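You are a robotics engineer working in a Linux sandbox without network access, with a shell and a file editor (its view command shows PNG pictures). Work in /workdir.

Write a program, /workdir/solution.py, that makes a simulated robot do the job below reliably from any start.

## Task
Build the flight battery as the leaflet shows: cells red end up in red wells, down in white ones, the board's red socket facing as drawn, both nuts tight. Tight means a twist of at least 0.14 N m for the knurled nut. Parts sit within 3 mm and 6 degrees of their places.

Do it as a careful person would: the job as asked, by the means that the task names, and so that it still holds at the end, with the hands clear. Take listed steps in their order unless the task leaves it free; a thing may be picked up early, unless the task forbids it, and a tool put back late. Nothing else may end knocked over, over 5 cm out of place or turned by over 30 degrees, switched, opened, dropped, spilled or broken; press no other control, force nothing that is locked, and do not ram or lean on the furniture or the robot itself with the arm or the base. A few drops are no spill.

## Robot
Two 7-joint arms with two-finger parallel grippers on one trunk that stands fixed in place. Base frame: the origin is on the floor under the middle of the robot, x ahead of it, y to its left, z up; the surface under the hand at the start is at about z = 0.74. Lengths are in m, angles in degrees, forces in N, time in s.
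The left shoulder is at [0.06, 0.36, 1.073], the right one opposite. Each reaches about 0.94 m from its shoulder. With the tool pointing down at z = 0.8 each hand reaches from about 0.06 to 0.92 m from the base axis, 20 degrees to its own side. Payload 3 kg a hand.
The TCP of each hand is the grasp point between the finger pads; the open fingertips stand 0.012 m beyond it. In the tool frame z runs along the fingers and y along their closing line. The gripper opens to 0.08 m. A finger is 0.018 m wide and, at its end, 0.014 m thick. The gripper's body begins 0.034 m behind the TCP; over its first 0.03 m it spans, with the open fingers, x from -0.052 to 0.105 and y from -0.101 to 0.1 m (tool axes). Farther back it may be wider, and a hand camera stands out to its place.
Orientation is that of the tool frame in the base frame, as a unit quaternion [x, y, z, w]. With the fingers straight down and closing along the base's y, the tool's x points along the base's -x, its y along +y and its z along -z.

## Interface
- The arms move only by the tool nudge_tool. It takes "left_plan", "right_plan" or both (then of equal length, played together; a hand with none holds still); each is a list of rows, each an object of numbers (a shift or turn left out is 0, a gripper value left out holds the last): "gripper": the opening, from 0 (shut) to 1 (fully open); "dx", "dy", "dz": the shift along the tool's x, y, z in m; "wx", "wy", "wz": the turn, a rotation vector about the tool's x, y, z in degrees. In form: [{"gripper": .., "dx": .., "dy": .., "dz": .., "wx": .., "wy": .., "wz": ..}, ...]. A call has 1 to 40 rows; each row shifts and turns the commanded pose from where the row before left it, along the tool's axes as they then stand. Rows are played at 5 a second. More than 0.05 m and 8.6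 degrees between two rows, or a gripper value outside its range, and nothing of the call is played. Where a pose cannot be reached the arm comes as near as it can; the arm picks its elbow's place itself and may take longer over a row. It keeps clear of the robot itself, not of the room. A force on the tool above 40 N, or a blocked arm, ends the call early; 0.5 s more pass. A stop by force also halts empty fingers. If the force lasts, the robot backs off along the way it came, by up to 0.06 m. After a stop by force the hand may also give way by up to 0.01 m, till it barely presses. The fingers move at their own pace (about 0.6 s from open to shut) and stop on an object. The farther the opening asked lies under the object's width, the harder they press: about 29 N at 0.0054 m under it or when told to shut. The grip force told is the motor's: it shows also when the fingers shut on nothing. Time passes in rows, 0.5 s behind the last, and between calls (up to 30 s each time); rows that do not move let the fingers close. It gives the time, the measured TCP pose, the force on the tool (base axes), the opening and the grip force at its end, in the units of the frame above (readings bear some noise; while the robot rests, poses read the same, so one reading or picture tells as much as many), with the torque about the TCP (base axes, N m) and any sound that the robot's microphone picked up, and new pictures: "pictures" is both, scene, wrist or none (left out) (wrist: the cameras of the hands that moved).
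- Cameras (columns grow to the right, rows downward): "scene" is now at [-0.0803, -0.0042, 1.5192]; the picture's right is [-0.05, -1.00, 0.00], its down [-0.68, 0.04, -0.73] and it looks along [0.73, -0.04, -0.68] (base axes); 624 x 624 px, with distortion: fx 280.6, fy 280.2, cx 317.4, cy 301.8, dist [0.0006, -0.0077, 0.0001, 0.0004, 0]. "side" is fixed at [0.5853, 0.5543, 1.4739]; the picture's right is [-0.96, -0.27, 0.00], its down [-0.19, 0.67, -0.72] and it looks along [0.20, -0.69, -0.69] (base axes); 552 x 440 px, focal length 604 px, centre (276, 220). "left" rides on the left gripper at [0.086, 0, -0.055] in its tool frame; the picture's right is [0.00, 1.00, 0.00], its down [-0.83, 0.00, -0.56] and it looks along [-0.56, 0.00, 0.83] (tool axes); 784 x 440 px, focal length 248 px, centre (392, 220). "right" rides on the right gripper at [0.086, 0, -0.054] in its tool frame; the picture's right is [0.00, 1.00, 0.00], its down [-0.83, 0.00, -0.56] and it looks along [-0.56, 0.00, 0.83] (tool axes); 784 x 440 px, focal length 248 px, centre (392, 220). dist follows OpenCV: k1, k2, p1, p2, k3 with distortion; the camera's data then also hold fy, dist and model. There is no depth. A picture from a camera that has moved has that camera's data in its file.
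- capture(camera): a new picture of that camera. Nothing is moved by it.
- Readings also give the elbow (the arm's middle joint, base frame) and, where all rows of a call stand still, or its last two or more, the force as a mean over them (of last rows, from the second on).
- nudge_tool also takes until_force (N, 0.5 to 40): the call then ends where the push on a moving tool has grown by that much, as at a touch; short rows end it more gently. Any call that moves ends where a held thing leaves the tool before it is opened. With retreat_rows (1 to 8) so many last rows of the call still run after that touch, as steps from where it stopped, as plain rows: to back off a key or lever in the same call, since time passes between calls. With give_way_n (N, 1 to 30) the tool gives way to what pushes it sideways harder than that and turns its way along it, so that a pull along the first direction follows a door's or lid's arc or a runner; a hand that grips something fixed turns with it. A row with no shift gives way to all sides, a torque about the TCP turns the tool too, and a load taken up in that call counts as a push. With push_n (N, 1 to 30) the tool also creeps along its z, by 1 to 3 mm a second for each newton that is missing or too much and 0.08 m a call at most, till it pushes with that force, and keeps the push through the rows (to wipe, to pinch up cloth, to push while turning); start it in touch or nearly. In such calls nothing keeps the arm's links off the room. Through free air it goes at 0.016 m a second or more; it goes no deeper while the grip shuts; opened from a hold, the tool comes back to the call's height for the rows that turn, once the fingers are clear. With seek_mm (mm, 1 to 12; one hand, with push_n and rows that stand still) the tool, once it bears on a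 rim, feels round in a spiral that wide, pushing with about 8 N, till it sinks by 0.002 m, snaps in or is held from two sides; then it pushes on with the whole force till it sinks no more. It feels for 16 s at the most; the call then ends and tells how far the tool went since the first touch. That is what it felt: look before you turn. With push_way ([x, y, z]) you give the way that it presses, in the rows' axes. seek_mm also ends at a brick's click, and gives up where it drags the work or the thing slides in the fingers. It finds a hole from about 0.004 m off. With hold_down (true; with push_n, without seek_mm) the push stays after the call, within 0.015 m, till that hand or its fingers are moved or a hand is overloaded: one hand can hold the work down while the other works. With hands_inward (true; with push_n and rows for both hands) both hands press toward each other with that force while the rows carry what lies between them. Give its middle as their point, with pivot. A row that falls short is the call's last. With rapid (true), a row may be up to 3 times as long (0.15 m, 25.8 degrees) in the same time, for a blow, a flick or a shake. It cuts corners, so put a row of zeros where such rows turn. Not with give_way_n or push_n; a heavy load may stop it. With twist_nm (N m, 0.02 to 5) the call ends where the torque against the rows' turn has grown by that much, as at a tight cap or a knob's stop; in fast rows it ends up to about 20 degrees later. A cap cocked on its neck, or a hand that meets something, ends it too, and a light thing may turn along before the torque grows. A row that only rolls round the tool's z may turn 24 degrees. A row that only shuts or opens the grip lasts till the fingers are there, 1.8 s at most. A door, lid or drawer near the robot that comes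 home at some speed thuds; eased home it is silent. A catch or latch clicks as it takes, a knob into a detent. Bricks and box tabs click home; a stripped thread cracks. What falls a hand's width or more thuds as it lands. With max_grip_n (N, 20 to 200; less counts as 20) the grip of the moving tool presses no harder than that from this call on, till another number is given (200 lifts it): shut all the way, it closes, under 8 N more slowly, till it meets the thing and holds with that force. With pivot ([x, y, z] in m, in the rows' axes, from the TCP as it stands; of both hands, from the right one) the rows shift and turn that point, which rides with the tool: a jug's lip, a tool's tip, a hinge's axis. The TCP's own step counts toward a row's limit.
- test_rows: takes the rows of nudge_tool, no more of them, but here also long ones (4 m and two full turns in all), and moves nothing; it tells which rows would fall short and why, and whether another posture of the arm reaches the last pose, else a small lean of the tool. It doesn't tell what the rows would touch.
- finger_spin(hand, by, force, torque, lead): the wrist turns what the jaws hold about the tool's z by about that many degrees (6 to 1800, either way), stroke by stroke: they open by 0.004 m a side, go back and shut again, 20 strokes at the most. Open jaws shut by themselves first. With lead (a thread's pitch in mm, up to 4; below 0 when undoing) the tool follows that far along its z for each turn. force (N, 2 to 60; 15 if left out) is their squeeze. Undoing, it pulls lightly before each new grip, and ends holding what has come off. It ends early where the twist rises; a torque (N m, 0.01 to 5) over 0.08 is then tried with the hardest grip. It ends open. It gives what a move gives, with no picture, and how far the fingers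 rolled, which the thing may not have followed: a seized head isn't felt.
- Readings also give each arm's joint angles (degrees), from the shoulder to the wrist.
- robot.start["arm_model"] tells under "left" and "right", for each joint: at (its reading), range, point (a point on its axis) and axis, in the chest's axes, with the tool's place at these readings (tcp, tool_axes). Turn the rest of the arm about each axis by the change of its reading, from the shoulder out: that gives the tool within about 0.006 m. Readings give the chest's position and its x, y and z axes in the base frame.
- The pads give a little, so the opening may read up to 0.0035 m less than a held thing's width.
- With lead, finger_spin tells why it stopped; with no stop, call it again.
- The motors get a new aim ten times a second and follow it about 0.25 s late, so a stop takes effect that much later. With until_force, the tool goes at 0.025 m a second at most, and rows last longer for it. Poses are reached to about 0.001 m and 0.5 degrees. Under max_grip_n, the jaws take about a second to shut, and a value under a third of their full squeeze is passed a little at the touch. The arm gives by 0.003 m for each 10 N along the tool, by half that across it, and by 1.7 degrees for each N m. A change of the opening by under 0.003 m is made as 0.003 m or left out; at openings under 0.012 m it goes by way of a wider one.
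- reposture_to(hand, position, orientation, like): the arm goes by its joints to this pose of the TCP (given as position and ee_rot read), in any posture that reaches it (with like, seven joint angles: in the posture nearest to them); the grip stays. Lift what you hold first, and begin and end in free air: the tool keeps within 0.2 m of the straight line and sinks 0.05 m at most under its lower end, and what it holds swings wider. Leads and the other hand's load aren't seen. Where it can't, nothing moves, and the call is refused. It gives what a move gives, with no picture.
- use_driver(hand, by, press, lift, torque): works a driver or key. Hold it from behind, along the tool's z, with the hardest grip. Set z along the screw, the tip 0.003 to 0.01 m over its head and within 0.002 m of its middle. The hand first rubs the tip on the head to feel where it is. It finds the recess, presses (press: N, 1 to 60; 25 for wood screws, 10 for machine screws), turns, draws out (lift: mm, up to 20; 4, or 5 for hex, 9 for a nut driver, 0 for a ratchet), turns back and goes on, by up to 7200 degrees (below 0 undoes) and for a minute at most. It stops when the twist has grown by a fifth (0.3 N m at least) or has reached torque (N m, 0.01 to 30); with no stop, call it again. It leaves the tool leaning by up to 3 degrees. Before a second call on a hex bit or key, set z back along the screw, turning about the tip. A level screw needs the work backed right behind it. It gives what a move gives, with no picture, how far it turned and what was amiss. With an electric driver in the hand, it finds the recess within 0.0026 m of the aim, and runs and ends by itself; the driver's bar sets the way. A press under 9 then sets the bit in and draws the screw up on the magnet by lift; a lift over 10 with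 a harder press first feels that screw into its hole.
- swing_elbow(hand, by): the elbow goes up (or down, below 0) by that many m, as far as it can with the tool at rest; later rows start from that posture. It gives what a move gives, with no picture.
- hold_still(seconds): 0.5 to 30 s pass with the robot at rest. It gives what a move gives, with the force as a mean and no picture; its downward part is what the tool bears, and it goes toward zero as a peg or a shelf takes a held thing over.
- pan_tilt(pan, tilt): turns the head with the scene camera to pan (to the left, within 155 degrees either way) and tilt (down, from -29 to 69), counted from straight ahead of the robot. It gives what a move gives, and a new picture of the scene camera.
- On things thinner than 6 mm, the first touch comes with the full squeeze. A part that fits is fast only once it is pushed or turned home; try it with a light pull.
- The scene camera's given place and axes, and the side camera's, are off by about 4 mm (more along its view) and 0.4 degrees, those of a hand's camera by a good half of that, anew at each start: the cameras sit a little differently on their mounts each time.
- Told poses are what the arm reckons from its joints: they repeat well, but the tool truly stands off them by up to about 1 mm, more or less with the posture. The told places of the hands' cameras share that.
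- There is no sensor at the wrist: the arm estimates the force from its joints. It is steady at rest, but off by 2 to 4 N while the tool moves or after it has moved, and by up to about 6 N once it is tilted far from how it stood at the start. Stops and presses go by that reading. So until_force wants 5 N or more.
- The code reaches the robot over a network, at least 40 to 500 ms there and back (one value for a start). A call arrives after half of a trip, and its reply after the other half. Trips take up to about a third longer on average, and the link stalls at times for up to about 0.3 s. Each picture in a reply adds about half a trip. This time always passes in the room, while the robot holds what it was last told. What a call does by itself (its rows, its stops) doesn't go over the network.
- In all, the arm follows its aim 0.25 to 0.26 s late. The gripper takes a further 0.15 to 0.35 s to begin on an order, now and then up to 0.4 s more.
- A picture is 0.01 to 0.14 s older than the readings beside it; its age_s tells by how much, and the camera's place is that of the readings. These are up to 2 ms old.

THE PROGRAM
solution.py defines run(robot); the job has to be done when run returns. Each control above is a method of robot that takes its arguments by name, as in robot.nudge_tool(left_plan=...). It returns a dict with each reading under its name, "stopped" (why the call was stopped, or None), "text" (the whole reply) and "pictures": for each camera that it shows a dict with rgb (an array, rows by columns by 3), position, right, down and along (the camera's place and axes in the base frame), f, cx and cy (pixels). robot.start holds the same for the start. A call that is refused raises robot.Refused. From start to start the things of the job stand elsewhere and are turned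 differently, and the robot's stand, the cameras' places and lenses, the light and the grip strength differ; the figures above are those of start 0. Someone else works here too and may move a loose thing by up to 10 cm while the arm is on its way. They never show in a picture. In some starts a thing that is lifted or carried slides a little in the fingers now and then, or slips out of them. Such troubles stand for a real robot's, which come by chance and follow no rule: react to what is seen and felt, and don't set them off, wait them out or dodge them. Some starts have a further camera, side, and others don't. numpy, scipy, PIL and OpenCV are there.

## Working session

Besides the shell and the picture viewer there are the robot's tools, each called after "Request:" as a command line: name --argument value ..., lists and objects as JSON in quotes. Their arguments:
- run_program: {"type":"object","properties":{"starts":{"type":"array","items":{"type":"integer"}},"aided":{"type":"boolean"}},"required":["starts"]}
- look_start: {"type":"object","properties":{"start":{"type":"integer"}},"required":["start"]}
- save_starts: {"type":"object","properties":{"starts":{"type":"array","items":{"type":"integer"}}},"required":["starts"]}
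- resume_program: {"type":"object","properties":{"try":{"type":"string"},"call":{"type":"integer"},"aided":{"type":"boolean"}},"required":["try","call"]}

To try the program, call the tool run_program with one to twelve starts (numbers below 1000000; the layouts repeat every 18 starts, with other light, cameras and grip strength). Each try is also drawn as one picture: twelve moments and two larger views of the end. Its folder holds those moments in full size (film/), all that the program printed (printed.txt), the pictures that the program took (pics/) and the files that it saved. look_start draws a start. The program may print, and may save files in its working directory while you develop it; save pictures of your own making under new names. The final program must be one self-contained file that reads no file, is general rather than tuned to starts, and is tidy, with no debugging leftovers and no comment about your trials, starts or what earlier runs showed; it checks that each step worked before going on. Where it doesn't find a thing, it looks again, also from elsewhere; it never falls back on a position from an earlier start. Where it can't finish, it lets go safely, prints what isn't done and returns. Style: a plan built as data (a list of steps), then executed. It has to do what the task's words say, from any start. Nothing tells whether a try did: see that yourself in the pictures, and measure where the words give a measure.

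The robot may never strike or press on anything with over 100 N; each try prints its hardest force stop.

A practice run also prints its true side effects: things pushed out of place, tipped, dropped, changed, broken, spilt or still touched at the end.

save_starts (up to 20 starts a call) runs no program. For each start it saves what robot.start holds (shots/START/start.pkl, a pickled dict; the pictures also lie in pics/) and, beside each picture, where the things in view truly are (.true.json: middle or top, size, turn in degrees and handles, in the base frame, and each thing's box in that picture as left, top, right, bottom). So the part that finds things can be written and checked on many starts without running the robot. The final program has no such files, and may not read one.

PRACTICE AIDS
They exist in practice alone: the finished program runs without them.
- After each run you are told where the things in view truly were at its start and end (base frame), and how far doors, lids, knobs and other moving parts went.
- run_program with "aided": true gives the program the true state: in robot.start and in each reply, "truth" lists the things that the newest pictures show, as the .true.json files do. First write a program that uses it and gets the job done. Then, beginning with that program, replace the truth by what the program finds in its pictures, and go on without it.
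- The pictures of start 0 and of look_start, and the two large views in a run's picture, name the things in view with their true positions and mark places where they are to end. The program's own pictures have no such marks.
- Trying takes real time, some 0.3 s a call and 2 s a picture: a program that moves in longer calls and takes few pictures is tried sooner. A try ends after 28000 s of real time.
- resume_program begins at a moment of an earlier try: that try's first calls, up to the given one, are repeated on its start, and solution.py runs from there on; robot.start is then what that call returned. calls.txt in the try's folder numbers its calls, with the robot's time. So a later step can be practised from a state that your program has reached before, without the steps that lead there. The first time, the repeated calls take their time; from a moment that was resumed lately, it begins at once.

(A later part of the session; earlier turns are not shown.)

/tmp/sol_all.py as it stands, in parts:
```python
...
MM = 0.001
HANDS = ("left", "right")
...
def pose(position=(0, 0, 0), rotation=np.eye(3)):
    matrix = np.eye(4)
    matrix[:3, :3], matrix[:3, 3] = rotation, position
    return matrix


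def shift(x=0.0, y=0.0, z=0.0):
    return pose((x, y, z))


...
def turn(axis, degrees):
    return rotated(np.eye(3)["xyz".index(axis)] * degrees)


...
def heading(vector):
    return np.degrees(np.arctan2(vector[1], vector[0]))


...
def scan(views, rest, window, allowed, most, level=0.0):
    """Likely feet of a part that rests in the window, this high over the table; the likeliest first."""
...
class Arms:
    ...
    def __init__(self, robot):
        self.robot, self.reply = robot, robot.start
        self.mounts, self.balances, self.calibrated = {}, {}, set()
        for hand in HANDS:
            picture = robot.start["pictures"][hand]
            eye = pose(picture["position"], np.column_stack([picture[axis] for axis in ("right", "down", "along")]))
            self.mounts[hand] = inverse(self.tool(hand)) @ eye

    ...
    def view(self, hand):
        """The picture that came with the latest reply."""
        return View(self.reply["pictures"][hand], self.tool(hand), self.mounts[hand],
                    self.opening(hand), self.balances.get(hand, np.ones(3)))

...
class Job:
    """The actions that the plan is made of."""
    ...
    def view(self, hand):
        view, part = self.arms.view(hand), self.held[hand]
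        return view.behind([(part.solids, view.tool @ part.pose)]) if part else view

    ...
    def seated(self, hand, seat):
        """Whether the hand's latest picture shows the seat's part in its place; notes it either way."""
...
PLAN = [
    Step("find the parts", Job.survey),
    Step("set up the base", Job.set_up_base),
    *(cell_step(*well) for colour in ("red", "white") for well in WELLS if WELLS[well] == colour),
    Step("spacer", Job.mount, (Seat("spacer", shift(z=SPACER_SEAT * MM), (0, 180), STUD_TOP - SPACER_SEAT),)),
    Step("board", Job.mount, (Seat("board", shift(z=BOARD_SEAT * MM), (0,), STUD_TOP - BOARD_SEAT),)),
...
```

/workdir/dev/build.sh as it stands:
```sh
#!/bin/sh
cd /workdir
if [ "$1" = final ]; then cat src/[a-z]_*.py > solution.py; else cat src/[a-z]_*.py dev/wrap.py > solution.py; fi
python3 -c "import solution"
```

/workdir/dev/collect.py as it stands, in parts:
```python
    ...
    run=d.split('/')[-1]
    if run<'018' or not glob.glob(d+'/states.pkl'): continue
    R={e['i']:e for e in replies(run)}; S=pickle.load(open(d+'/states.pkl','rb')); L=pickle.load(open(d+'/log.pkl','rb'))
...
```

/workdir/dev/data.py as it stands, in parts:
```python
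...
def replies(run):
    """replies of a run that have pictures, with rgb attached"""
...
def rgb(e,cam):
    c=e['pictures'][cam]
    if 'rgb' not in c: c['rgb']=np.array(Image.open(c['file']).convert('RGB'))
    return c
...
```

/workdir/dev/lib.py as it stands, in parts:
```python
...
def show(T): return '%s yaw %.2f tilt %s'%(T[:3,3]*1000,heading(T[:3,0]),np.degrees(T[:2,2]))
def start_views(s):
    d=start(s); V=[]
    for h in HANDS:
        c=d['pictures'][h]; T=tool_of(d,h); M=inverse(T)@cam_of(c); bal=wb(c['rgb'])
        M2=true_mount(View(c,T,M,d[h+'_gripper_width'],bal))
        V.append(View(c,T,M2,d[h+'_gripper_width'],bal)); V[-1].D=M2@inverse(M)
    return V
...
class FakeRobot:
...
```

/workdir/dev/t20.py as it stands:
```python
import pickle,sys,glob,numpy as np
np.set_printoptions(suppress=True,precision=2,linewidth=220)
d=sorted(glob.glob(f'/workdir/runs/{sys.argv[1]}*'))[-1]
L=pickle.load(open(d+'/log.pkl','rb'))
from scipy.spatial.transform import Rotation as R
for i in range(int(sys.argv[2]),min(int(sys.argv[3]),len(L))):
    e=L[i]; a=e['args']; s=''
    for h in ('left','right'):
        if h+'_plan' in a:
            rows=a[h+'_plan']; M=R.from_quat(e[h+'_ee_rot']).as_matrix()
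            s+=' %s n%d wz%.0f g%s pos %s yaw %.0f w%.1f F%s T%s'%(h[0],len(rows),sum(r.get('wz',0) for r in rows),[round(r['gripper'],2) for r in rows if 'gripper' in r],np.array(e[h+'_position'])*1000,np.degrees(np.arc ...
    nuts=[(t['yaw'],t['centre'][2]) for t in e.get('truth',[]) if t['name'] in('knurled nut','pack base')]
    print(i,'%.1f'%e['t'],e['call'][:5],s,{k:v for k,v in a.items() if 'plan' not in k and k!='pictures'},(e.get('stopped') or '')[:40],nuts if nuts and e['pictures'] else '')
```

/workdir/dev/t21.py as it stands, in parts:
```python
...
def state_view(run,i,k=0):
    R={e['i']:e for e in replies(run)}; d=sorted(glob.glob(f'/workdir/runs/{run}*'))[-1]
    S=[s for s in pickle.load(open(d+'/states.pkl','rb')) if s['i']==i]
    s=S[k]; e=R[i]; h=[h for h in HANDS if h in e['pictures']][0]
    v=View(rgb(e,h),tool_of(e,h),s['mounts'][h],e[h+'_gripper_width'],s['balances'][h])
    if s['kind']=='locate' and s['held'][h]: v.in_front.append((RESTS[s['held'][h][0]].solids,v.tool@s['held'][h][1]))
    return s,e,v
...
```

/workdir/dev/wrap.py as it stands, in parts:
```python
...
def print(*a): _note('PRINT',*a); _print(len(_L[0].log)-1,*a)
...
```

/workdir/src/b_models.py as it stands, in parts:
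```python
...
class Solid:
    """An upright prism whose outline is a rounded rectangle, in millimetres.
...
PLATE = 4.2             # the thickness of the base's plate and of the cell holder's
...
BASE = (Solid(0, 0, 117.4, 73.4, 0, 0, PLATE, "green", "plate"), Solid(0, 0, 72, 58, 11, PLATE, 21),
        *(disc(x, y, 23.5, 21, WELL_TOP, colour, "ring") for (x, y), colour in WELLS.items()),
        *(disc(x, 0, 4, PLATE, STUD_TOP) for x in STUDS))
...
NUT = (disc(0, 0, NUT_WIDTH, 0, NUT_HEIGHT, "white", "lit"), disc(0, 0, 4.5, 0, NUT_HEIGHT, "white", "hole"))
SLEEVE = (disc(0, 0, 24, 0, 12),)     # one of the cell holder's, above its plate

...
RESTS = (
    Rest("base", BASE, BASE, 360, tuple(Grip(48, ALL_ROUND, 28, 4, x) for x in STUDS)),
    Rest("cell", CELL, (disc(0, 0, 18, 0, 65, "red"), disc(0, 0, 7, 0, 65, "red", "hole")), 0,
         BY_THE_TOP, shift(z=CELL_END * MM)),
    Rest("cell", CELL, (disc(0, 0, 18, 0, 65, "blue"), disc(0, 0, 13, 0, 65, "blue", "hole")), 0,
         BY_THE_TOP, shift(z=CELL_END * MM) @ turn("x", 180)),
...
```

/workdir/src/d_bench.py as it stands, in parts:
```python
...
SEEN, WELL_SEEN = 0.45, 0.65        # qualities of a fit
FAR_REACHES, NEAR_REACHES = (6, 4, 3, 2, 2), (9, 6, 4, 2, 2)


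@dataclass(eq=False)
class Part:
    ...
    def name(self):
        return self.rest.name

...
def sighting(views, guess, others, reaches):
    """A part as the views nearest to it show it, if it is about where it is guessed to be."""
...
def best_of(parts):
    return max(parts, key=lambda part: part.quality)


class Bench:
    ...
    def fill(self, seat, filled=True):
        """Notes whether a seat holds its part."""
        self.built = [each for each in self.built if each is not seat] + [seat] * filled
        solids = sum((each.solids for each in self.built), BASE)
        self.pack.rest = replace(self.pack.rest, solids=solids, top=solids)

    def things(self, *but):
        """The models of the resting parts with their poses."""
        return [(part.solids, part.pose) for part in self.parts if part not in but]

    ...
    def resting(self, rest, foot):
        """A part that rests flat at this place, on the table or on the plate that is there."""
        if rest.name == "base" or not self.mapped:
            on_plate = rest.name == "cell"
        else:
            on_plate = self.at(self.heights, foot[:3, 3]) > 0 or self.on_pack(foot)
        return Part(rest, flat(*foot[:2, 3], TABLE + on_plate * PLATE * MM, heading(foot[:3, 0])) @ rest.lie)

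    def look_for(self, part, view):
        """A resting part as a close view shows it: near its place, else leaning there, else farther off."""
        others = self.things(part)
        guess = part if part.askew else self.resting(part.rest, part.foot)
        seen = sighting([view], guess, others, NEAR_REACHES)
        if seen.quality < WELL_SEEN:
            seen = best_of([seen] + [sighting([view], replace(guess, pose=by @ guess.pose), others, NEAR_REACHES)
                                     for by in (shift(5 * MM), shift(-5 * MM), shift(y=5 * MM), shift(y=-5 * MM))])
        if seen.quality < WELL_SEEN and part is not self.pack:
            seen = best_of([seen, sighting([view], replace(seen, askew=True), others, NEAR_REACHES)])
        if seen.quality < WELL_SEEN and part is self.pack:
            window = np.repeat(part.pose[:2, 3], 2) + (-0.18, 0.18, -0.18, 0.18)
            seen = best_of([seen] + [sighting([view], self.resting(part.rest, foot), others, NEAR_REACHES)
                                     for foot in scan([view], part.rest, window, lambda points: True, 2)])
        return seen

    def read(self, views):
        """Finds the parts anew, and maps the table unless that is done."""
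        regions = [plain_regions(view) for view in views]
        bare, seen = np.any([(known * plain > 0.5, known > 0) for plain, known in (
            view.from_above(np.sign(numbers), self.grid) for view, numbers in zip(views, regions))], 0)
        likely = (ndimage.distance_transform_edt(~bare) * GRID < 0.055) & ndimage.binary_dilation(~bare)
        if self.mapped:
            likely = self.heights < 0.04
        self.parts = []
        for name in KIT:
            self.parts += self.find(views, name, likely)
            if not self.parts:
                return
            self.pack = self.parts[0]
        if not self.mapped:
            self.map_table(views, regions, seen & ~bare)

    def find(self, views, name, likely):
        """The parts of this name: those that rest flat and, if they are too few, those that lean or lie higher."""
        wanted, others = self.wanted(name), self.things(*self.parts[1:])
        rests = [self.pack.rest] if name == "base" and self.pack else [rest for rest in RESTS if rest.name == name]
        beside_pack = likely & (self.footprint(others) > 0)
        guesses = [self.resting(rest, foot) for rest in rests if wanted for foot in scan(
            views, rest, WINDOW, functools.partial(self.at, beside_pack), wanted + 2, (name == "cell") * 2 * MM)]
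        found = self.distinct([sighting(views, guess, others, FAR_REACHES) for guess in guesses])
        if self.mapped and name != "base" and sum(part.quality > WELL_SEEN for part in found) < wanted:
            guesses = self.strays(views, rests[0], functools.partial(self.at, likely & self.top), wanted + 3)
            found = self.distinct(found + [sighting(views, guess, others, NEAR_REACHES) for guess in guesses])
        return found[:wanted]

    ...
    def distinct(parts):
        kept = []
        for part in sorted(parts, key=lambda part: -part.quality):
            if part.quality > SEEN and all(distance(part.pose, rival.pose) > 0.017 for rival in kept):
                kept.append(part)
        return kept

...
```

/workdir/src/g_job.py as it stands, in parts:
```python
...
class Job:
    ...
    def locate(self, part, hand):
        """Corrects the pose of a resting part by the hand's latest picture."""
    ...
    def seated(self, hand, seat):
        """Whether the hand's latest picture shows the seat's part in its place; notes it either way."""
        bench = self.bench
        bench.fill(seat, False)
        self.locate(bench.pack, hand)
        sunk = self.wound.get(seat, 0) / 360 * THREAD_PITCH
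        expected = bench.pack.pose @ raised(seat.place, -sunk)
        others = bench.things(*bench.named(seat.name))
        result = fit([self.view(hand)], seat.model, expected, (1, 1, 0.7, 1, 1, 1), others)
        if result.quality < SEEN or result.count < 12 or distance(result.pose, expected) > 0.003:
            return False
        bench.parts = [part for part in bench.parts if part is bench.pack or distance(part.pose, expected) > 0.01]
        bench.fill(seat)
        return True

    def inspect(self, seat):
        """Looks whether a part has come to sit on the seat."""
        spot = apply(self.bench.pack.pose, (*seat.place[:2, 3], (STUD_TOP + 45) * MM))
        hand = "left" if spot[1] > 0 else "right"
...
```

```bash
cd /workdir; python3 - <<'EOF'
def sub(f,a,b):
    s=open(f).read(); assert s.count(a)==1,(f,a,s.count(a)); open(f,'w').write(s.replace(a,b))
sub('src/b_models.py','''SLEEVE = (disc''','''VEILED = (BASE[0], Solid(0, 0, 72, 58, 9, PLATE, 75), Solid(0, 0, 116, 20, 9, 60, 90))    # a pack, however full
SLEEVE = (disc''')
sub('src/d_bench.py','''FAR_REACHES, NEAR_REACHES = (6, 4, 3, 2, 2), (9, 6, 4, 2, 2)
''','''FAR_REACHES, NEAR_REACHES = (6, 4, 3, 2, 2), (9, 6, 4, 2, 2)
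NEARBY = [shift(x * MM, y * MM) for x, y in ((0, 0), (5, 0), (-5, 0), (0, 5), (0, -5))]
''')
s=open('src/d_bench.py').read()
a=s.index('    def look_for(self'); b=s.index('    def read(self')
s=s[:a]+'''    def look_for(self, part, view):
        """A resting part as a close view shows it: at its place, else near it, else leaning there."""
        others = self.things(part)
        if part is self.pack:
            return self.look_for_pack([view], others, NEAR_REACHES)
        guess = part if part.askew else self.resting(part.rest, part.foot)
        seen = sighting([view], guess, others, NEAR_REACHES)
        if seen.quality < WELL_SEEN:
            seen = best_of(sighting([view], replace(guess, pose=by @ guess.pose), others, NEAR_REACHES)
                           for by in NEARBY)
        if seen.quality < WELL_SEEN:
            seen = best_of([seen, sighting([view], replace(seen, askew=True), others, NEAR_REACHES)])
        return seen

    def look_for_pack(self, views, others, reaches):
        """The pack as the views show it: at its place, else farther off, and by its plate if something covers it."""
        pack, veiled = self.pack, replace(self.pack.rest, solids=VEILED, top=VEILED, period=180)
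        seen = sighting(views, self.resting(pack.rest, pack.pose), others, reaches)
        if seen.quality < WELL_SEEN:
            window = np.repeat(pack.pose[:2, 3], 2) + (-0.2, 0.2, -0.2, 0.2)
            for foot in [by @ pack.pose for by in NEARBY] + scan(views, veiled, window, lambda points: True, 3):
                foot = foot @ turn("z", 180 * (foot[:3, 0] @ pack.pose[:3, 0] < 0))
                whole, plate = (sighting(views, self.resting(rest, foot), others, reaches)
                                for rest in (pack.rest, veiled))
                seen = best_of([seen, whole, Part(pack.rest, plate.pose, plate.quality - 0.2)])
        return seen

'''+s[b:]
open('src/d_bench.py','w').write(s)
sub('src/d_bench.py','''        rests = [self.pack.rest] if name == "base" and self.pack else [rest for rest in RESTS if rest.name == name]
        beside_pack''','''        if name == "base" and self.built:
            return self.distinct([self.look_for_pack(views, others, FAR_REACHES)])
        rests = [rest for rest in RESTS if rest.name == name]
        beside_pack''')
EOF
cd dev; cat > st.py <<'EOF'
"""rebuild the job at a logged state"""
from lib import *
import zlib
SEATS=[s.arguments[0] for s in PLAN if s.arguments and isinstance(s.arguments[0],Seat)]
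_cache={}
def rundir(run): return sorted(glob.glob(f'/workdir/runs/{run}') or glob.glob(f'/workdir/runs/{run}*'))[-1]
def data(run):
    if run not in _cache:
        d=rundir(run); name=d.split('/')[-1]
        _cache[run]=({e['i']:e for e in replies(name)},pickle.load(open(d+'/states.pkl','rb')),pickle.loads(zlib.decompress(open(d+'/jobs.pkl','rb').read())))
    return _cache[run]
def load(j,d):
    b=j.bench
    def P(t):
        if not t: return None
        p=Part(RESTS[t[0]],t[1].copy(),t[2],t[3])
        if t[4]: b.pack=p
        return p
    b.parts=[P(t) for t in d['parts']]; j.held={h:P(t) for h,t in d['held'].items()}; b.built=[]
    for k in d['built']: b.fill(SEATS[k])
    j.wound={SEATS[k]:w for k,w in d['wound'].items()}; j.arms.mounts=dict(d['mounts']); j.arms.balances=dict(d['balances']); j.arms.calibrated=set(HANDS)
    b.sleeves=d['sleeves']; b.mapped=d['mapped']
    if 'heights' in d: b.heights=d['heights']; b.top=d['top']
def job_at(run,i,d=None):
    R,S,J=data(run); j=Job(FakeRobot(R[0]))
    full=[x for x in J if x['i']<=i][-1]; load(j,full)
    if d: load(j,d)
    if i in R:
        for h in HANDS:
            if h in R[i]['pictures']: rgb(R[i],h)
        j.arms.reply=R[i]
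    return j
def state(run,i,kind=None):
    d=[s for s in data(run)[1] if s['i']==i and kind in(None,s['kind'])][0]
    return job_at(run,i,d),d
def views_at(run,j,calls):
    R=data(run)[0]; V=[]
    for i in calls:
        if i in R:
            j.arms.reply=R[i]
            for h in HANDS:
                if h in R[i]['pictures']: rgb(R[i],h); V.append(j.arms.view(h))
    return V
def ri(p): return RESTS.index(p.rest) if p.rest in RESTS else 0
def listing(b): return ' '.join('%s%d%s(%.0f %.0f %.0f y%.0f %.2f)'%(p.name[:2],ri(p),'~'*p.askew,*p.pose[:3,3]*1000,heading(p.pose[:3,0]),p.quality) for p in b.parts)
EOF
python3 - <<'EOF'
from st import *
import time
for run,i,calls in (('021_start12',90,range(91,98)),('021_start2',102,range(103,109))):
    j,d=state(run,i,'seated'); t=time.time()
    s=j.bench.look_for(j.bench.pack,j.view(d['hand'])); print(s.quality,show(s.pose),show(j.bench.pack.pose),time.time()-t)
    V=views_at(run,j,calls); print(len(V)); t=time.time(); j.bench.read(V); print(listing(j.bench),time.time()-t)
    j,d=state(run,i,'seated')
    print(j.seated(d['hand'],SEATS[d['seat']]))
    s=j.bench.look_for(j.bench.pack,j.view(d['hand'])); print(s.quality,show(s.pose))
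    V=views_at(run,j,calls); t=time.time(); j.bench.read(V); print(listing(j.bench),time.time()-t)
EOF
```

```text
0.7848484848484849 [602.77 -42.76 739.92] yaw -92.42 tilt [-0. -0.] [603.22 -43.08 739.99] yaw -93.15 tilt [0. 0.] 0.6741833686828613
8
ba0(604 -43 740 y-93 0.77) sp4~(603 -44 803 y87 0.81) bo5(784 -86 740 y-80 0.84) nu6(591 -286 740 y-0 1.00) nu6(676 -290 740 y0 1.00) 6.153791904449463
True
0.9271844660194175 [603.37 -42.99 740.05] yaw -93.23 tilt [ 0. -0.]
ba0(604 -43 740 y-93 0.88) bo5(784 -86 740 y-80 0.84) nu6(591 -286 740 y-0 1.00) nu6(676 -290 740 y0 1.00) 2.329145908355713
0.8 [630.89  -0.79 740.14] yaw 90.89 tilt [-0.  0.] [630.97  -0.84 740.03] yaw 90.80 tilt [0. 0.] 0.5913560390472412
6
ba0(629 -1 740 y91 0.79) sp4~(630 -3 798 y91 0.87) bo5(736 -311 740 y10 0.90) nu6(629 -238 740 y0 1.00) nu6(577 -235 740 y0 0.97) 5.940295696258545
True
0.861904761904762 [630.96  -0.63 740.07] yaw 90.84 tilt [0. 0.]
ba0(630 -2 740 y91 0.91) bo5(736 -311 740 y10 0.90) nu6(629 -238 740 y0 1.00) nu6(577 -235 740 y0 0.97) 2.0771241188049316
```

```bash
cd /workdir; python3 - <<'EOF'
def sub(f,a,b):
    s=open(f).read(); assert s.count(a)==1,(f,a,s.count(a)); open(f,'w').write(s.replace(a,b))
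sub('src/g_job.py','''        bench.fill(seat, False)
        self.locate(bench.pack, hand)
''','''        bench.fill(seat)
        try:
            self.locate(bench.pack, hand)
        finally:
            bench.fill(seat, False)
''')
EOF
dev/build.sh && echo ok
```

```text
ok
```

Request:
run_program --starts '[12,2]' --aided true

```text
start 12: the program ran to its end; ended at 928 s after 434 calls; force stops 0; side effects: none; picture: runs/022_start12/film.png
truly, at the start (base frame, m): pack base middle [0.603, -0.043, 0.78], turned -93.0 degrees; flight cell middle [0.663, 0.146, 0.776], turned -66.0 degrees; flight cell middle [0.679, 0.107, 0.776], turned -16.0 degrees; flight cell middle [0.701, 0.163, 0.776], turned 34.0 degrees; flight cell middle [0.718, 0.124, 0.776], turned 84.0 degrees; flight cell middle [0.739, 0.18, 0.776], turned 134.0 degrees; flight cell middle [0.756, 0.141, 0.776], turned -176.0 degrees; cell spacer middle [0.842, -0.338, 0.746], turned -89.0 degrees; contact board middle [0.782, -0.087, 0.748], turned -81.0 degrees; knurled nut middle [0.589, -0.287, 0.746], turned -150.0 degrees; knurled nut middle [0.674, -0.291, 0.746], turned 126.0 degrees; cell holder middle [0.709, 0.144, 0.748], turned -66.0 degrees
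truly, at the end (base frame, m): pack base middle [0.598, -0.045, 0.78], turned -93.0 degrees; flight cell middle [0.582, -0.02, 0.777], turned -145.0 degrees; flight cell middle [0.617, -0.022, 0.777], turned -48.0 degrees; flight cell middle [0.58, -0.068, 0.777], turned -44.0 degrees; flight cell middle [0.616, -0.046, 0.777], turned 8.0 degrees; flight cell middle [0.581, -0.044, 0.777], turned 98.0 degrees; flight cell middle [0.614, -0.07, 0.777], turned -156.0 degrees; cell spacer middle [0.599, -0.044, 0.805], turned -93.0 degrees; contact board middle [0.599, -0.045, 0.82], turned -93.0 degrees; knurled nut middle [0.601, 0.003, 0.82], turned 107.0 degrees; knurled nut middle [0.596, -0.093, 0.82], turned 178.0 degrees; receiver middle [0.72, -0.525, 0.767], turned -90.0 degrees; card holder middle [0.72, -0.525, 0.747], turned -90.0 degrees; timer cover middle [0.725, -0.7, 0.78], turned -90.0 degrees
434 The flight battery is built.

start 2: the program ran to its end; ended at 1124 s after 498 calls; force stops 0; side effects: none; picture: runs/022_start2/film.png
truly, at the start (base frame, m): pack base middle [0.631, -0.037, 0.78], turned 138.0 degrees; flight cell middle [0.752, 0.135, 0.776], turned -69.0 degrees; flight cell middle [0.767, 0.095, 0.776], turned -19.0 degrees; flight cell middle [0.791, 0.15, 0.776], turned 31.0 degrees; flight cell middle [0.806, 0.111, 0.776], turned 81.0 degrees; flight cell middle [0.83, 0.165, 0.776], turned 131.0 degrees; flight cell middle [0.846, 0.126, 0.776], turned -179.0 degrees; cell spacer middle [0.797, -0.016, 0.746], turned -96.0 degrees; contact board middle [0.737, -0.311, 0.748], turned 10.0 degrees; knurled nut middle [0.631, -0.238, 0.746], turned -96.0 degrees; knurled nut middle [0.579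, -0.236, 0.746], turned -33.0 degrees; cell holder middle [0.799, 0.13, 0.748], turned -69.0 degrees; receiver middle [0.72, -0.525, 0.767], turned -90.0 degrees; card holder middle [0.72, -0.525, 0.747], turned -90.0 degrees
truly, at the end (base frame, m): pack base middle [0.641, -0.002, 0.78], turned 94.0 degrees; flight cell middle [0.659, -0.025, 0.777], turned -32.0 degrees; flight cell middle [0.658, -0.001, 0.777], turned -45.0 degrees; flight cell middle [0.657, 0.023, 0.777], turned -28.0 degrees; flight cell middle [0.623, -0.003, 0.777], turned 12.0 degrees; flight cell middle [0.625, -0.027, 0.777], turned 75.0 degrees; flight cell middle [0.622, 0.021, 0.777], turned -88.0 degrees; cell spacer middle [0.64, -0.002, 0.806], turned -86.0 degrees; contact board middle [0.64, -0.002, 0.82], turned 94.0 degrees; knurled nut middle [0.638, 0.046, 0.82], turned -26.0 degrees; knurled nut middle [0.643, -0.05, 0.82], turned -139.0 degrees; receiver middle [0.72, -0.525, 0.767], turned -90.0 degrees; card holder middle [0.72, -0.525, 0.747], turned -90.0 degrees; timer cover middle [0.725, -0.7, 0.78], turned -90.0 degrees
117 board: the fingers missed the board
498 The flight battery is built.
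```

```bash
cd /workdir; grep -n "STEP spacer" -A200 runs/022_start2/notes.txt | cut -d- -f2- | cut -c1-200 | grep -v "guarded . free" | head -75; cd dev; python3 t35.py 022
```

```text
98: 100 STEP spacer t 252.2 real 161
 102   locate spacer q0.92 n283/1  [797.1 -16.4 739.8] y84.3 t[0. 0.] moved [ 0.4  1.  -0.2] ERR [ 0.1 -0.4] foot -0.2 yaw -96.0 tilt 0
 105  pick right spacer 4 yaw 0 pitch -16 w 57.5 N 41.0
 106   measure r spacer q0.87 n240/1 [ 3.8 -0.  15.7] moved [-0.1 -0.1 -0.7] [0.1 0.3 0. ] z 834.7 ERR [ 0.4 -0.5] foot 0.7 yaw -90.0 tilt 0
 106   locate base q0.71 n198/1  [631.6  -0.2 740. ] y90.1 t[0. 0.] moved [-0.1 -0.2 -0.4] ERR [ 0.6 -0.2] foot 0.0 yaw 90.0 tilt 0
 108   measure r spacer q0.88 n242/1 [ 3.7 -0.1 15.8] moved [-0.1 -0.   0.1] [-0.1 -0.  -0. ] z 826.6 ERR [ 0.6 -0.4] foot 0.6 yaw -90.0 tilt 0
 108   locate base q0.70 n169/1  [631.6  -0.4 740.1] y90.1 t[0. 0.] moved [-0.  -0.2  0.1] ERR [ 0.6 -0.4] foot 0.1 yaw 90.0 tilt 0
 109    guarded r stop off [0.5 0.5 3.3] F [0.1, -0.1, 1.1]
 111   locate base q0.84 n352/1  [631.7  -0.2 739.9] y90.1 t[0. 0.] moved [ 0.1  0.2 -0.2] ERR [ 0.7 -0.2] foot -0.1 yaw 90.0 tilt 0
 111   seated spacer True q0.97 n244/2 [ 0.1  0.5 -0.2]
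 111 STEP board t 276.7 real 178
 113   locate board q0.89 n275/1  [ 737.9 -311.8  739.7] y10.4 t[-0.  0.] moved [ 1.4 -0.4 -0.2] ERR [ 0.9 -0.8] foot -0.3 yaw 10.0 tilt 0
 117  pick right board 5 yaw 90 pitch 0 w 38.0 N 0.0
 117 PRINT board: the fingers missed the board
 125  survey missing [] ba0(631 -1 740 0.92) bo5(659 -307 740 0.87) nu6(629 -238 740 1.00) nu6(577 -236 740 0.98)
 127   locate base q0.93 n84/17  [630.6   0.6 740. ] y90.0 t[ 0. -0.] moved [-0.2  1.2 -0.1] ERR [-0.4  0.6] foot 0.0 yaw 90.0 tilt 0
 127   seated board False q0.00 n0/18 [0. 0. 0.]
 129   locate board q0.91 n281/1  [ 661.4 -308.1  739.7] y11.6 t[-0.  0.] moved [ 2.1 -0.7 -0.2] ERR [ 0.4 -1.1] foot -0.3 yaw 12.0 tilt 0
 132  pick right board 5 yaw 90 pitch 0 w 23.2 N 40.9
 133   measure r board q0.61 n121/6 [-0.1 -0.1 15.6] moved [-0.4 -0.1 -0.4] [-0.1 -0.1 -0.1] z 835.8 ERR [1.3 0.2] foot 0.8 yaw 90.0 tilt 0
 133   locate base q0.71 n268/1  [632.8   0.6 740.2] y90.1 t[-0. -0.] moved [2.2 0.  0.2] ERR [1.8 0.6] foot 0.2 yaw 90.0 tilt 0
 135   measure r board q0.60 n119/6 [ 0.1 -0.1 15.6] moved [ 0.2 -0.  -0.1] [ 0.  -0.   0.1] z 826.2 ERR [0.4 0.7] foot 0.2 yaw 90.0 tilt 0
 135   locate base q0.67 n236/1  [632.2   0.1 740.3] y90.0 t[-0.  0.] moved [-0.6 -0.5  0.1] ERR [1.2 0.1] foot 0.3 yaw 90.0 tilt 0
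 136    guarded r stop off [0.4 0.  2.9] F [0.0, 0.1, 1.6]
 138   locate base q0.68 n345/1  [632.5   0.5 740.1] y90.1 t[-0. -0.] moved [ 0.3  0.3 -0.2] ERR [1.5 0.5] foot 0.1 yaw 90.0 tilt 0
 138   seated board True q0.88 n183/2 [-0.1 -0.3  0.1]
 138 STEP screw nut 1 on t 348.3 real 217
 140   locate nut q0.74 n23/1  [ 579.  -236.6  740. ] y-0.0 t[0. 0.] moved [ 1.8 -0.4 -0. ] ERR [-0.  -0.6] foot -0.0 yaw -33.0 tilt 0
 143  pick right nut 6 yaw 60 pitch 0 w 18.4 N 41.1
 144   measure r nut q0.79 n22/6 [-1.2 -0.1 14.2] moved [-0.8 -0.  -0.2] [-0.1  0.1 -0. ] z 835.0 ERR [0.7 0.4] foot 0.0 yaw -3.0 tilt 0
 144   locate base q0.71 n210/1  [631.6   0.1 739.8] y90.0 t[0. 0.] moved [-0.9 -0.4 -0.4] ERR [0.6 0.1] foot -0.2 yaw 90.0 tilt 0
 146   measure r nut q0.79 n22/6 [-1.2 -0.1 14.2] moved [-0. -0. -0.] [-0.  0.  0.] z 825.5 ERR [0.9 0.4] foot 0.5 yaw -2.0 tilt 0
 146   locate base q0.66 n183/1  [631.6   0.  739.8] y89.9 t[0. 0.] moved [ 0. -0.  0.] ERR [0.6 0. ] foot -0.2 yaw 90.0 tilt 0
 147    guarded r stop off [0.1 0.  3.9] F [0.1, -0.6, 1.6]
 149   locate base q0.69 n255/1  [631.5  -0.7 740.1] y89.8 t[0. 0.] moved [-0.2 -0.7  0.2] ERR [ 0.5 -0.7] foot 0.1 yaw 90.0 tilt 0
 149   seated nut True q0.68 n21/2 [-0.   0.6  0.3]
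 151   locate base q0.69 n308/1  [632.7   0.6 740.4] y90.1 t[-0.  0.] moved [1.2 1.3 0.3] ERR [1.7 0.6] foot 0.4 yaw 90.0 tilt 0
 156   locate base q0.95 n82/17  [633.9  -1.2 740.2] y91.2 t[-0. -0.] moved [ 1.2 -1.8 -0.2] ERR [1.9 0.8] foot 0.2 yaw 91.0 tilt 0
 159   locate base q0.95 n84/17  [634.3  -1.2 740.3] y92.5 t[-0. -0.] moved [ 0.4 -0.1  0.1] ERR [1.3 0.8] foot 0.3 yaw 92.0 tilt 0
 162   locate base q0.92 n83/17  [635.2  -2.  740.1] y93.7 t[-0. -0.] moved [ 0.9 -0.7 -0.2] ERR [1.2 0. ] foot 0.1 yaw 94.0 tilt 0
 165   locate base q0.92 n82/17  [635.9  -2.7 740.3] y95.4 t[-0. -0.] moved [ 0.7 -0.7  0.2] ERR [0.9 0.3] foot 0.3 yaw 95.0 tilt 0
 168   locate base q0.97 n86/17  [641.   -4.3 740.4] y93.0 t[-0. -0.] moved [ 5.1 -1.6  0. ] ERR [2.  0.7] foot 0.4 yaw 93.0 tilt 0
 171   locate base q0.92 n83/17  [640.8  -5.6 740.4] y95.3 t[-0. -0.] moved [-0.2 -1.3 -0. ] ERR [0.8 0.4] foot 0.4 yaw 95.0 tilt 0
 174   locate base q0.92 n82/17  [643.1  -6.8 739.8] y94.4 t[0. 0.] moved [ 2.2 -1.2 -0.5] ERR [2.1 0.2] foot -0.2 yaw 95.0 tilt 0
 175   locate base q0.98 n82/17  [643.1  -6.3 740.2] y94.8 t[-0. -0.] moved [0.  0.5 0.3] ERR [2.1 0.7] foot 0.2 yaw 95.0 tilt 0
 175   seated nut True q0.90 n28/18 [-0.7 -0.2 -3.5]
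 175 STEP screw nut 2 on t 458.3 real 307
 177   locate nut q0.87 n27/1  [ 631.2 -238.1  740. ] y0.0 t[0. 0.] moved [ 1.8 -0.5 -0. ] ERR [ 0.2 -0.1] foot -0.0 yaw -96.0 tilt 0
 180  pick right nut 6 yaw 60 pitch 0 w 18.4 N 40.8
 181   measure r nut q0.82 n23/6 [-1.6 -0.1 14.4] moved [-1.4 -0.1 -0.4] [-0.2  0.2  0. ] z 835.3 ERR [0.2 0.6] foot 0.3 yaw -64.0 tilt 0
 181   locate base q0.69 n227/1  [641.7  -7.1 740.5] y94.6 t[0. 0.] moved [-1.3 -0.8  0.4] ERR [ 0.7 -0.1] foot 0.5 yaw 95.0 tilt 0
 183   measure r nut q0.82 n23/1 [-1.6 -0.1 14.3] moved [-0. -0. -0.] [ 0.1 -0.   0. ] z 827.3 ERR [-0.1  0.3] foot 0.3 yaw -64.0 tilt 0
 183   locate base q0.69 n221/1  [641.9  -7.2 740.6] y94.5 t[-0.  0.] moved [ 0.2 -0.1  0.1] ERR [ 0.9 -0.2] foot 0.6 yaw 95.0 tilt 0
 184    guarded r stop off [-0.3  1.2  2.5] F [-0.7, -2.9, 2.0]
 186   locate base q1.00 n35/17  [641.9  -7.6 740.1] y94.8 t[-0.  0.] moved [-0.  -0.4 -0.5] ERR [ 0.9 -0.6] foot 0.1 yaw 95.0 tilt 0
 186   seated nut True q0.84 n26/18 [-0.1  0.8  0.3]
 189   locate base q0.76 n271/1  [641.3  -7.2 740.3] y94.7 t[0. 0.] moved [-0.6  0.4  0.2] ERR [ 0.3 -0.2] foot 0.3 yaw 95.0 tilt 0
 194   locate base q0.72 n238/1  [640.3  -6.2 740.6] y94.6 t[0. 0.] moved [-1.1  0.9  0.2] ERR [-0.7 -0.2] foot 0.6 yaw 95.0 tilt 0
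 197   locate base q0.76 n255/1  [640.8  -6.9 740.6] y95.0 t[0. 0.] moved [ 0.5 -0.7  0.1] ERR [-0.2 -0.9] foot 0.6 yaw 95.0 tilt 0
 200   locate base q0.71 n245/1  [640.1  -5.9 740.4] y95.6 t[0. 0.] moved [-0.6  1.1 -0.3] ERR [-0.9  0.1] foot 0.4 yaw 96.0 tilt 0
 203   locate base q0.72 n247/1  [640.6  -4.1 740.7] y94.8 t[0. 0.] moved [0.5 1.7 0.3] ERR [-0.4 -0.1] foot 0.7 yaw 95.0 tilt 0
 206   locate base q0.69 n234/1  [640.6  -3.9 740.2] y94.4 t[0. 0.] moved [-0.   0.3 -0.4] ERR [-0.4  0.1] foot 0.2 yaw 94.0 tilt 0
 209   locate base q0.70 n239/1  [641.1  -3.6 740.6] y94.0 t[0. 0.] moved [0.4 0.3 0.3] ERR [ 0.1 -0.6] foot 0.6 yaw 94.0 tilt 0
 212   locate base q0.70 n232/1  [640.7  -2.5 740.2] y93.9 t[-0.  0.] moved [-0.4  1.1 -0.4] ERR [-0.3 -0.5] foot 0.2 yaw 94.0 tilt 0
 213   locate base q0.75 n266/1  [640.7  -2.5 740.2] y94.1 t[0. 0.] moved [ 0. -0. -0.] ERR [-0.3 -0.5] foot 0.2 yaw 94.0 tilt 0
 213   seated nut True q0.87 n27/2 [ 0.1 -0.3 -3.7]
 213 STEP tighten nut 1 t 570.8 real 413
 215   locate base q0.76 n358/1  [641.   -1.9 740.5] y94.0 t[-0. -0.] moved [0.3 0.6 0.3] ERR [-0.   0.1] foot 0.5 yaw 94.0 tilt 0
 220   locate base q0.99 n95/17  [641.9  -2.9 739.9] y94.2 t[-0. -0.] moved [ 0.9 -1.  -0.6] ERR [ 0.9 -0.9] foot -0.1 yaw 94.0 tilt 0
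 338 STEP tighten nut 2 t 813.3 real 755
 340   locate base q0.78 n63/15  [641.9  -4.8 739.9] y94.1 t[ 0. -0.] moved [ 0.  -1.9  0. ] ERR [ 0.9 -2.8] foot -0.1 yaw 94.0 tilt 0
 345   locate base q0.80 n328/1  [641.   -2.8 740.3] y93.7 t[-0. -0.] moved [-0.9  2.   0.4] ERR [0.  0.2] foot 0.3 yaw 94.0 tilt 0
 498 STEP hands clear t 1123.7 real 1188
 498 PRINT The flight battery is built.
start12 l long 1894/1890 total 2293 64. 65. 64. 60. 64. 41. 23. 7. 3. 1. 2. 2. -1* 2 -2* 3 0* 1.
start12 r long 1892/1890 total 2147 64. 51. 60. 35. 12. 7. 0. 0. 4. 5. 1. 1. 2* 1 2* 0 2 2 1 1 0 0* 1 0 0 0 0 -1* 1 1* 1 1 0 1* -1* 0 0* 0.
start2 l long 1889/1890 total 2123 62. 64. 43. 32. 13. 22. 1. 0. 0. 1. 0. 1. 0 2 0* 1 0 1 1 0* 0 0* 0 0 1 1 -16* 2 0 0 0* 0 1 1* 0* 0.
start2 r long 1895/1890 total 2295 65. 64. 64. 61. 64. 38. 17. 14. 2. 1. 1. 0. -1* 2* 2 2 1 1 1 1 1 -1* 1 -1* 0 -1* 1.
```

```bash
cd /workdir/dev; cat t33.py t34.py | head -60; python3 t20.py 022_start12 205 275 | cut -c1-200
```

```text
import pickle,glob,sys,numpy as np
d=sorted(glob.glob('/workdir/runs/%s*'%sys.argv[1]))[-1]
L=pickle.load(open(d+'/log.pkl','rb'))
print(sum('truth' in e for e in L),len(L))
last=None
for i,e in enumerate(L):
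    if i<int(sys.argv[2]) or 'truth' not in e: continue
    T=e['truth']; b=[t for t in T if t['name']=='pack base']; n=[t for t in T if t['name']=='knurled nut']
    s=str([t['yaw'] for t in b])+str([(t['yaw'],t['centre'][2]) for t in n])
    if s!=last: print(i,bool(e['pictures']),e['args'].get('twist_nm',''),bool(e['stopped']),s)
    last=s
import pickle,glob,sys,numpy as np
np.set_printoptions(suppress=True,precision=2,linewidth=200)
d=sorted(glob.glob('/workdir/runs/%s*'%sys.argv[1]))[-1]
L=pickle.load(open(d+'/log.pkl','rb'))
def nut(e,h):
    n=min([t for t in e['truth'] if t['name']=='knurled nut'],key=lambda t:np.linalg.norm(np.array(t['centre'])-e[h+'_position'])); return n
for i,e in enumerate(L):
    if 'twist_nm' in e['args']:
        h='left' if 'left_plan' in e['args'] else 'right'; o='right' if h=='left' else 'left'
        c=np.array(nut(e,h)['centre'])
        def M(e,k): return e[k+'_wrist_torque'][2]+np.cross(np.array(e[k+'_position'])-c,e[k+'_contact_force'])[2]
        print(i,h[0],'turned %4.0f'%((nut(L[i-1],h)['yaw']-nut(e,h)['yaw']+90)%360-90),int(bool(e['stopped'])),'holder %5.2f (before %5.2f open %5.2f)'%(M(e,o),M(L[i-1],o),M(L[i+1],o)),'turner %5.2f (before %5.2f open %5.2f)'%(M(e,h),M(L[i-1],h),M(L[i+1],h)))
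205 537.1 nudge  l n3 wz64 g[] pos [600.3  -0.1 827.4] yaw -122 w18.7 F[0.2, 0.1, -1.5] T[-0.1, -0.33, 0.02] {}  
206 538.5 nudge  l n1 wz0 g[0.35] pos [600.4  -0.2 827.4] yaw -122 w27.8 F[-1.1, 1.0, -1.7] T[-0.13, -0.32, 0.02] {}  
207 541.0 nudge  l n9 wz-64 g[] pos [599.1   0.5 827.6] yaw -58 w27.8 F[0.6, 1.5, -0.9] T[-0.12, -0.08, -0.11] {}  
208 542.4 nudge  l n1 wz0 g[0.0] pos [599.1   0.7 827.6] yaw -58 w19.2 F[1.2, 1.6, -0.2] T[0.03, -0.06, -0.05] {}  
209 543.7 nudge  l n3 wz64 g[] pos [599.1   0.2 827.5] yaw -122 w18.7 F[0.9, 1.5, -0.9] T[-0.04, -0.12, -0.04] {}  
210 545.2 nudge  l n1 wz0 g[0.35] pos [599.1   0.3 827.4] yaw -122 w28.6 F[-1.0, 1.0, -0.9] T[-0.06, -0.31, 0.02] {}  
211 547.7 nudge  l n9 wz-64 g[] pos [599.9   0.5 826.9] yaw -58 w28.6 F[1.2, 1.6, 0.5] T[-0.11, -0.02, -0.08] {}  
212 549.3 nudge  l n1 wz0 g[0.0] pos [599.5   0.3 827.9] yaw -58 w19.0 F[-3.7, 0.2, 2.4] T[-0.12, -0.31, -0.16] {}  
213 550.6 nudge  l n3 wz64 g[] pos [600.1   1.4 827.2] yaw -122 w19.2 F[1.2, -0.5, -1.3] T[-0.08, -0.21, -0.03] {}  
214 552.0 nudge  l n1 wz0 g[0.35] pos [599.7   0.5 827. ] yaw -122 w28.1 F[-1.0, -0.2, -2.0] T[0.02, -0.29, -0.08] {}  
215 554.5 nudge  l n9 wz-64 g[] pos [599.4   0.5 828.6] yaw -58 w28.1 F[0.0, 0.8, -0.7] T[-0.01, -0.22, -0.1] {}  
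216 555.9 nudge  l n1 wz0 g[0.0] pos [599.6   0.9 827.6] yaw -58 w19.2 F[0.3, -0.5, -0.1] T[0.16, -0.17, 0.09] {}  
217 557.2 nudge  l n3 wz64 g[] pos [599.7   0.6 827.8] yaw -122 w19.0 F[0.6, 1.6, -0.6] T[0.16, -0.14, -0.07] {}  
218 558.6 nudge  l n1 wz0 g[0.35] pos [599.7   0.6 827.8] yaw -122 w28.1 F[-0.2, 1.1, -0.7] T[0.12, -0.14, -0.07] {}  
219 561.2 nudge  l n9 wz-64 g[] pos [600.1   0.4 828.1] yaw -58 w28.1 F[1.0, -0.8, 0.3] T[0.17, -0.06, -0.09] {}  
220 562.5 nudge  l n1 wz0 g[0.0] pos [599.7   0.4 827.8] yaw -58 w19.2 F[-1.9, -0.5, -1.1] T[0.23, -0.21, -0.19] {}  
221 563.9 nudge  l n3 wz64 g[] pos [600.4   1.1 828.1] yaw -122 w19.0 F[2.2, 2.6, -1.7] T[0.02, -0.09, 0.05] {}  
222 565.6 nudge  l n1 wz0 g[0.35] pos [599.3   0.8 828. ] yaw -122 w27.8 F[-0.6, 0.3, -0.9] T[0.05, -0.19, -0.04] {}  
223 568.2 nudge  l n9 wz-64 g[] pos [600.5  -0.4 828.6] yaw -58 w27.8 F[0.3, 0.2, -1.5] T[-0.01, -0.01, 0.0] {}  
224 569.6 nudge  l n1 wz0 g[0.0] pos [600.5  -0.2 828.4] yaw -58 w19.2 F[0.9, -0.5, -1.7] T[0.1, -0.02, -0.02] {}  
225 571.0 nudge  l n3 wz64 g[] pos [600.5  -0.1 828.3] yaw -122 w18.7 F[1.3, 2.1, -0.7] T[-0.18, -0.17, 0.06] {}  
226 572.1 nudge  l n1 wz0 g[0.35] pos [600.4  -0.2 828.3] yaw -122 w28.6 F[-0.2, 1.0, -0.8] T[-0.08, -0.13, -0.07] {}  
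227 574.7 nudge  l n9 wz-64 g[] pos [599.1   0.3 827.2] yaw -58 w28.6 F[0.1, 0.9, -2.7] T[0.09, -0.02, -0.11] {}  
228 576.1 nudge  l n1 wz0 g[0.0] pos [599.5   0.8 827.1] yaw -58 w19.2 F[1.0, 2.6, -1.6] T[0.03, -0.19, 0.04] {}  
229 577.5 nudge  l n3 wz64 g[] pos [599.1  -0.  827.3] yaw -122 w18.7 F[1.3, -1.2, -1.4] T[0.09, -0.27, 0.16] {}  
230 579.0 nudge  l n1 wz0 g[0.35] pos [598.9   0.9 827.3] yaw -122 w28.6 F[-0.9, 2.1, -1.6] T[-0.01, -0.33, 0.02] {}  
231 581.5 nudge  l n9 wz-64 g[] pos [599.9  -0.4 827.3] yaw -58 w28.6 F[-0.8, 1.8, -1.7] T[-0.15, -0.15, -0.21] {}  
232 582.9 nudge  l n1 wz0 g[0.0] pos [600.   -0.2 827.2] yaw -58 w19.0 F[0.3, 3.3, -0.5] T[-0.16, -0.18, -0.03] {}  
233 584.2 nudge  l n3 wz64 g[] pos [600.2   0.1 827.1] yaw -122 w18.7 F[1.5, 1.1, -1.3] T[-0.17, -0.2, -0.09] {}  
234 585.6 nudge  l n1 wz0 g[0.35] pos [600.2   0.1 827.2] yaw -122 w28.6 F[1.0, 1.4, -1.1] T[-0.14, -0.2, -0.11] {}  
235 588.1 nudge  l n9 wz-64 g[] pos [599.3  -0.2 828.1] yaw -58 w28.6 F[0.3, 0.7, -0.1] T[-0.03, -0.08, -0.01] {}  
236 589.7 nudge  l n1 wz0 g[0.0] pos [599.6   0.2 828.3] yaw -58 w19.0 F[1.9, 1.7, 0.4] T[-0.03, -0.01, -0.07] {}  
237 591.5 nudge  l n3 wz64 g[] pos [598.9  -0.5 828.3] yaw -102 w19.5 F[1.4, 0.7, -3.0] T[-0.1, 0.0, 0.0] {'twist_nm': 0.25} stopped in row 3 (left hand): the torque 
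238 592.9 nudge  l n1 wz0 g[0.35] pos [598.9  -0.5 828.3] yaw -102 w28.3 F[1.1, 0.3, -3.1] T[-0.1, -0.05, 0.02] {}  
239 594.9 nudge  l n6 wz-43 g[] pos [600.    0.3 828.1] yaw -58 w28.3 F[-0.7, 1.2, -0.9] T[-0.18, -0.28, 0.08] {}  
240 596.3 nudge  l n1 wz0 g[0.0] pos [599.7   0.5 828. ] yaw -58 w19.0 F[-0.7, 0.7, -1.2] T[-0.06, -0.18, 0.03] {}  
241 598.5 nudge  l n3 wz64 g[] pos [599.9   0.4 828.2] yaw -122 w18.7 F[0.0, 0.1, 0.3] T[-0.19, -0.11, 0.03] {'twist_nm': 0.25}  
242 599.7 nudge  l n1 wz0 g[0.35] pos [599.9   0.5 828.2] yaw -122 w28.6 F[0.0, 1.3, 0.3] T[-0.16, -0.12, -0.02] {}  
243 602.3 nudge  l n9 wz-64 g[] pos [600.    1.1 827.6] yaw -58 w28.6 F[-1.4, 1.6, -2.2] T[-0.2, -0.2, 0.01] {}  
244 603.6 nudge  l n1 wz0 g[0.0] pos [599.9   0.8 826.6] yaw -58 w19.0 F[-0.3, 0.4, -2.4] T[-0.07, -0.18, -0.04] {}  
245 605.1 nudge  l n3 wz64 g[] pos [599.7   0.3 826.7] yaw -97 w19.2 F[-0.1, 0.0, -0.8] T[0.05, -0.15, -0.04] {'twist_nm': 0.25} stopped in row 3 (left hand): the torque 
246 606.5 nudge  l n1 wz0 g[0.35] pos [599.7   1.3 826.8] yaw -97 w28.1 F[-0.4, 0.9, -1.9] T[-0.04, -0.26, -0.06] {}  
247 608.2 nudge  l n5 wz-39 g[] pos [599.7  -0.8 827.7] yaw -58 w28.1 F[-2.0, 1.3, -2.8] T[0.05, -0.29, 0.01] {}  
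248 609.7 nudge  l n1 wz0 g[0.0] pos [600.   -0.1 827.3] yaw -58 w19.0 F[-1.1, 1.2, -2.9] T[0.26, -0.38, 0.08] {}  
249 611.1 nudge  l n3 wz64 g[] pos [599.6  -0.6 827.3] yaw -122 w18.7 F[-0.6, 0.6, -0.3] T[-0.12, -0.24, 0.12] {'twist_nm': 0.25}  
250 612.5 nudge  l n1 wz0 g[0.35] pos [599.6  -0.6 827.3] yaw -122 w28.6 F[-0.1, 1.0, -0.3] T[-0.07, -0.18, 0.08] {}  
251 615.1 nudge  l n9 wz-64 g[] pos [599.6   0.7 827.9] yaw -58 w28.6 F[-0.4, 0.9, -1.1] T[-0.12, -0.24, -0.07] {}  
252 616.6 nudge  l n1 wz0 g[0.0] pos [599.7   0.9 828. ] yaw -58 w19.0 F[-0.3, 1.7, -0.9] T[-0.04, -0.29, -0.08] {}  
253 618.0 nudge  l n3 wz64 g[] pos [599.7   0.7 827.7] yaw -96 w19.0 F[0.9, 1.6, -0.8] T[-0.15, -0.25, -0.11] {'twist_nm': 0.25} stopped in row 3 (left hand): the torque 
254 619.4 nudge  l n1 wz0 g[0.35] pos [599.7   0.7 827.7] yaw -96 w28.1 F[-0.2, 1.1, -0.9] T[-0.14, -0.25, -0.15] {}  
255 621.1 nudge  l n5 wz-37 g[] pos [599.9   0.  827.5] yaw -58 w28.1 F[1.1, 2.7, -0.9] T[-0.31, -0.22, -0.12] {}  
256 622.6 nudge  l n1 wz0 g[0.0] pos [599.8   0.2 827.5] yaw -58 w19.0 F[1.7, 2.1, -0.2] T[-0.29, -0.15, -0.03] {}  
257 623.9 nudge  l n3 wz64 g[] pos [600.    0.8 827.6] yaw -122 w18.7 F[0.1, 0.7, -1.8] T[-0.06, -0.14, -0.02] {}  
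258 625.4 nudge  l n1 wz0 g[0.35] pos [600.1   0.5 827.6] yaw -122 w28.6 F[-0.5, -0.2, -0.7] T[-0.08, -0.29, 0.01] {}  
259 627.9 nudge  l n9 wz-64 g[] pos [599.9   0.3 828. ] yaw -58 w28.6 F[-0.6, 0.5, 0.5] T[-0.15, -0.25, -0.07] {}  
260 629.3 nudge  l n1 wz0 g[0.0] pos [599.2   0.4 828.1] yaw -58 w19.0 F[-2.3, 1.1, 0.8] T[-0.01, -0.41, -0.01] {}  
261 630.6 nudge  l n1 wz0 g[0.43] pos [599.2   0.4 828. ] yaw -58 w33.8 F[-2.5, 1.0, 0.2] T[-0.01, -0.4, -0.03] {}  
262 632.0 nudge  l n3 wz-0 g[] pos [598.6   0.3 862.5] yaw -58 w33.8 F[0.5, 1.0, -0.7] T[-0.14, -0.25, 0.01] {}  
263 636.0 nudge  l n15 wz-58 g[] pos [ 640.1  459.7 1071. ] yaw -0 w33.8 F[-0.1, 0.9, 1.0] T[-0.02, -0.23, 0.09] {}  
264 637.3 nudge  r n1 wz0 g[0.43] pos [599.3 -94.9 830.2] yaw 91 w33.5 F[1.9, 0.7, -1.8] T[0.17, 0.06, 0.07] {}  
265 638.7 nudge  r n3 wz0 g[] pos [598.6 -95.1 865. ] yaw 91 w33.5 F[2.1, 0.2, -3.5] T[0.33, 0.22, 0.26] {}  
266 643.4 nudge  r n19 wz91 g[] pos [ 639.9 -461.1 1070.5] yaw 0 w33.5 F[1.3, 1.3, -0.8] T[-0.06, 0.2, -0.12] {}  
267 644.5 nudge  l n1 wz0 g[] pos [ 640.3  459.3 1071.1] yaw -0 w33.8 F[0.0, 0.2, -1.2] T[-0.12, 0.01, 0.0] {}  
268 649.1 nudge  l n19 wz90 g[0.43] pos [601.7   1.8 863.4] yaw -90 w33.8 F[-1.2, 3.5, -2.2] T[-0.55, -0.16, 0.11] {}  [(-90.0, 0.78), (110.0, 0.82), (74.0, 0.82)]
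269 650.3 nudge  l n1 wz-0 g[] pos [599.7   2.3 865.6] yaw -90 w33.8 F[-0.8, 1.2, -1.6] T[-0.06, -0.16, -0.07] {}  
270 652.4 nudge  l n7 wz-0 g[] pos [598.5   1.5 830.6] yaw -90 w33.8 F[-2.2, 0.2, -1.2] T[-0.04, -0.22, 0.24] {'until_force': 9.0}  
271 653.9 nudge  l n1 wz0 g[0.0] pos [598.9   1.5 830.5] yaw -89 w18.5 F[0.0, 2.2, -0.4] T[-0.1, -0.15, 0.2] {'max_grip_n': 30}  
272 654.8 nudge  r n1 wz0 g[] pos [ 640.  -460.1 1070.5] yaw 0 w33.5 F[0.5, 2.5, -0.5] T[-0.26, -0.22, -0.22] {}  
273 659.2 nudge  r n18 wz-122 g[0.43] pos [601.5 -94.6 861.8] yaw 122 w33.5 F[-0.3, 1.3, 1.3] T[-0.36, -0.18, 0.0] {}  [(-90.0, 0.78), (110.0, 0.82), (74.0, 0.82)]
274 660.4 nudge  r n1 wz-0 g[] pos [598.8 -95.6 862.6] yaw 122 w33.5 F[1.1, 1.2, -0.4] T[0.0, -0.06, 0.05] {}  
```

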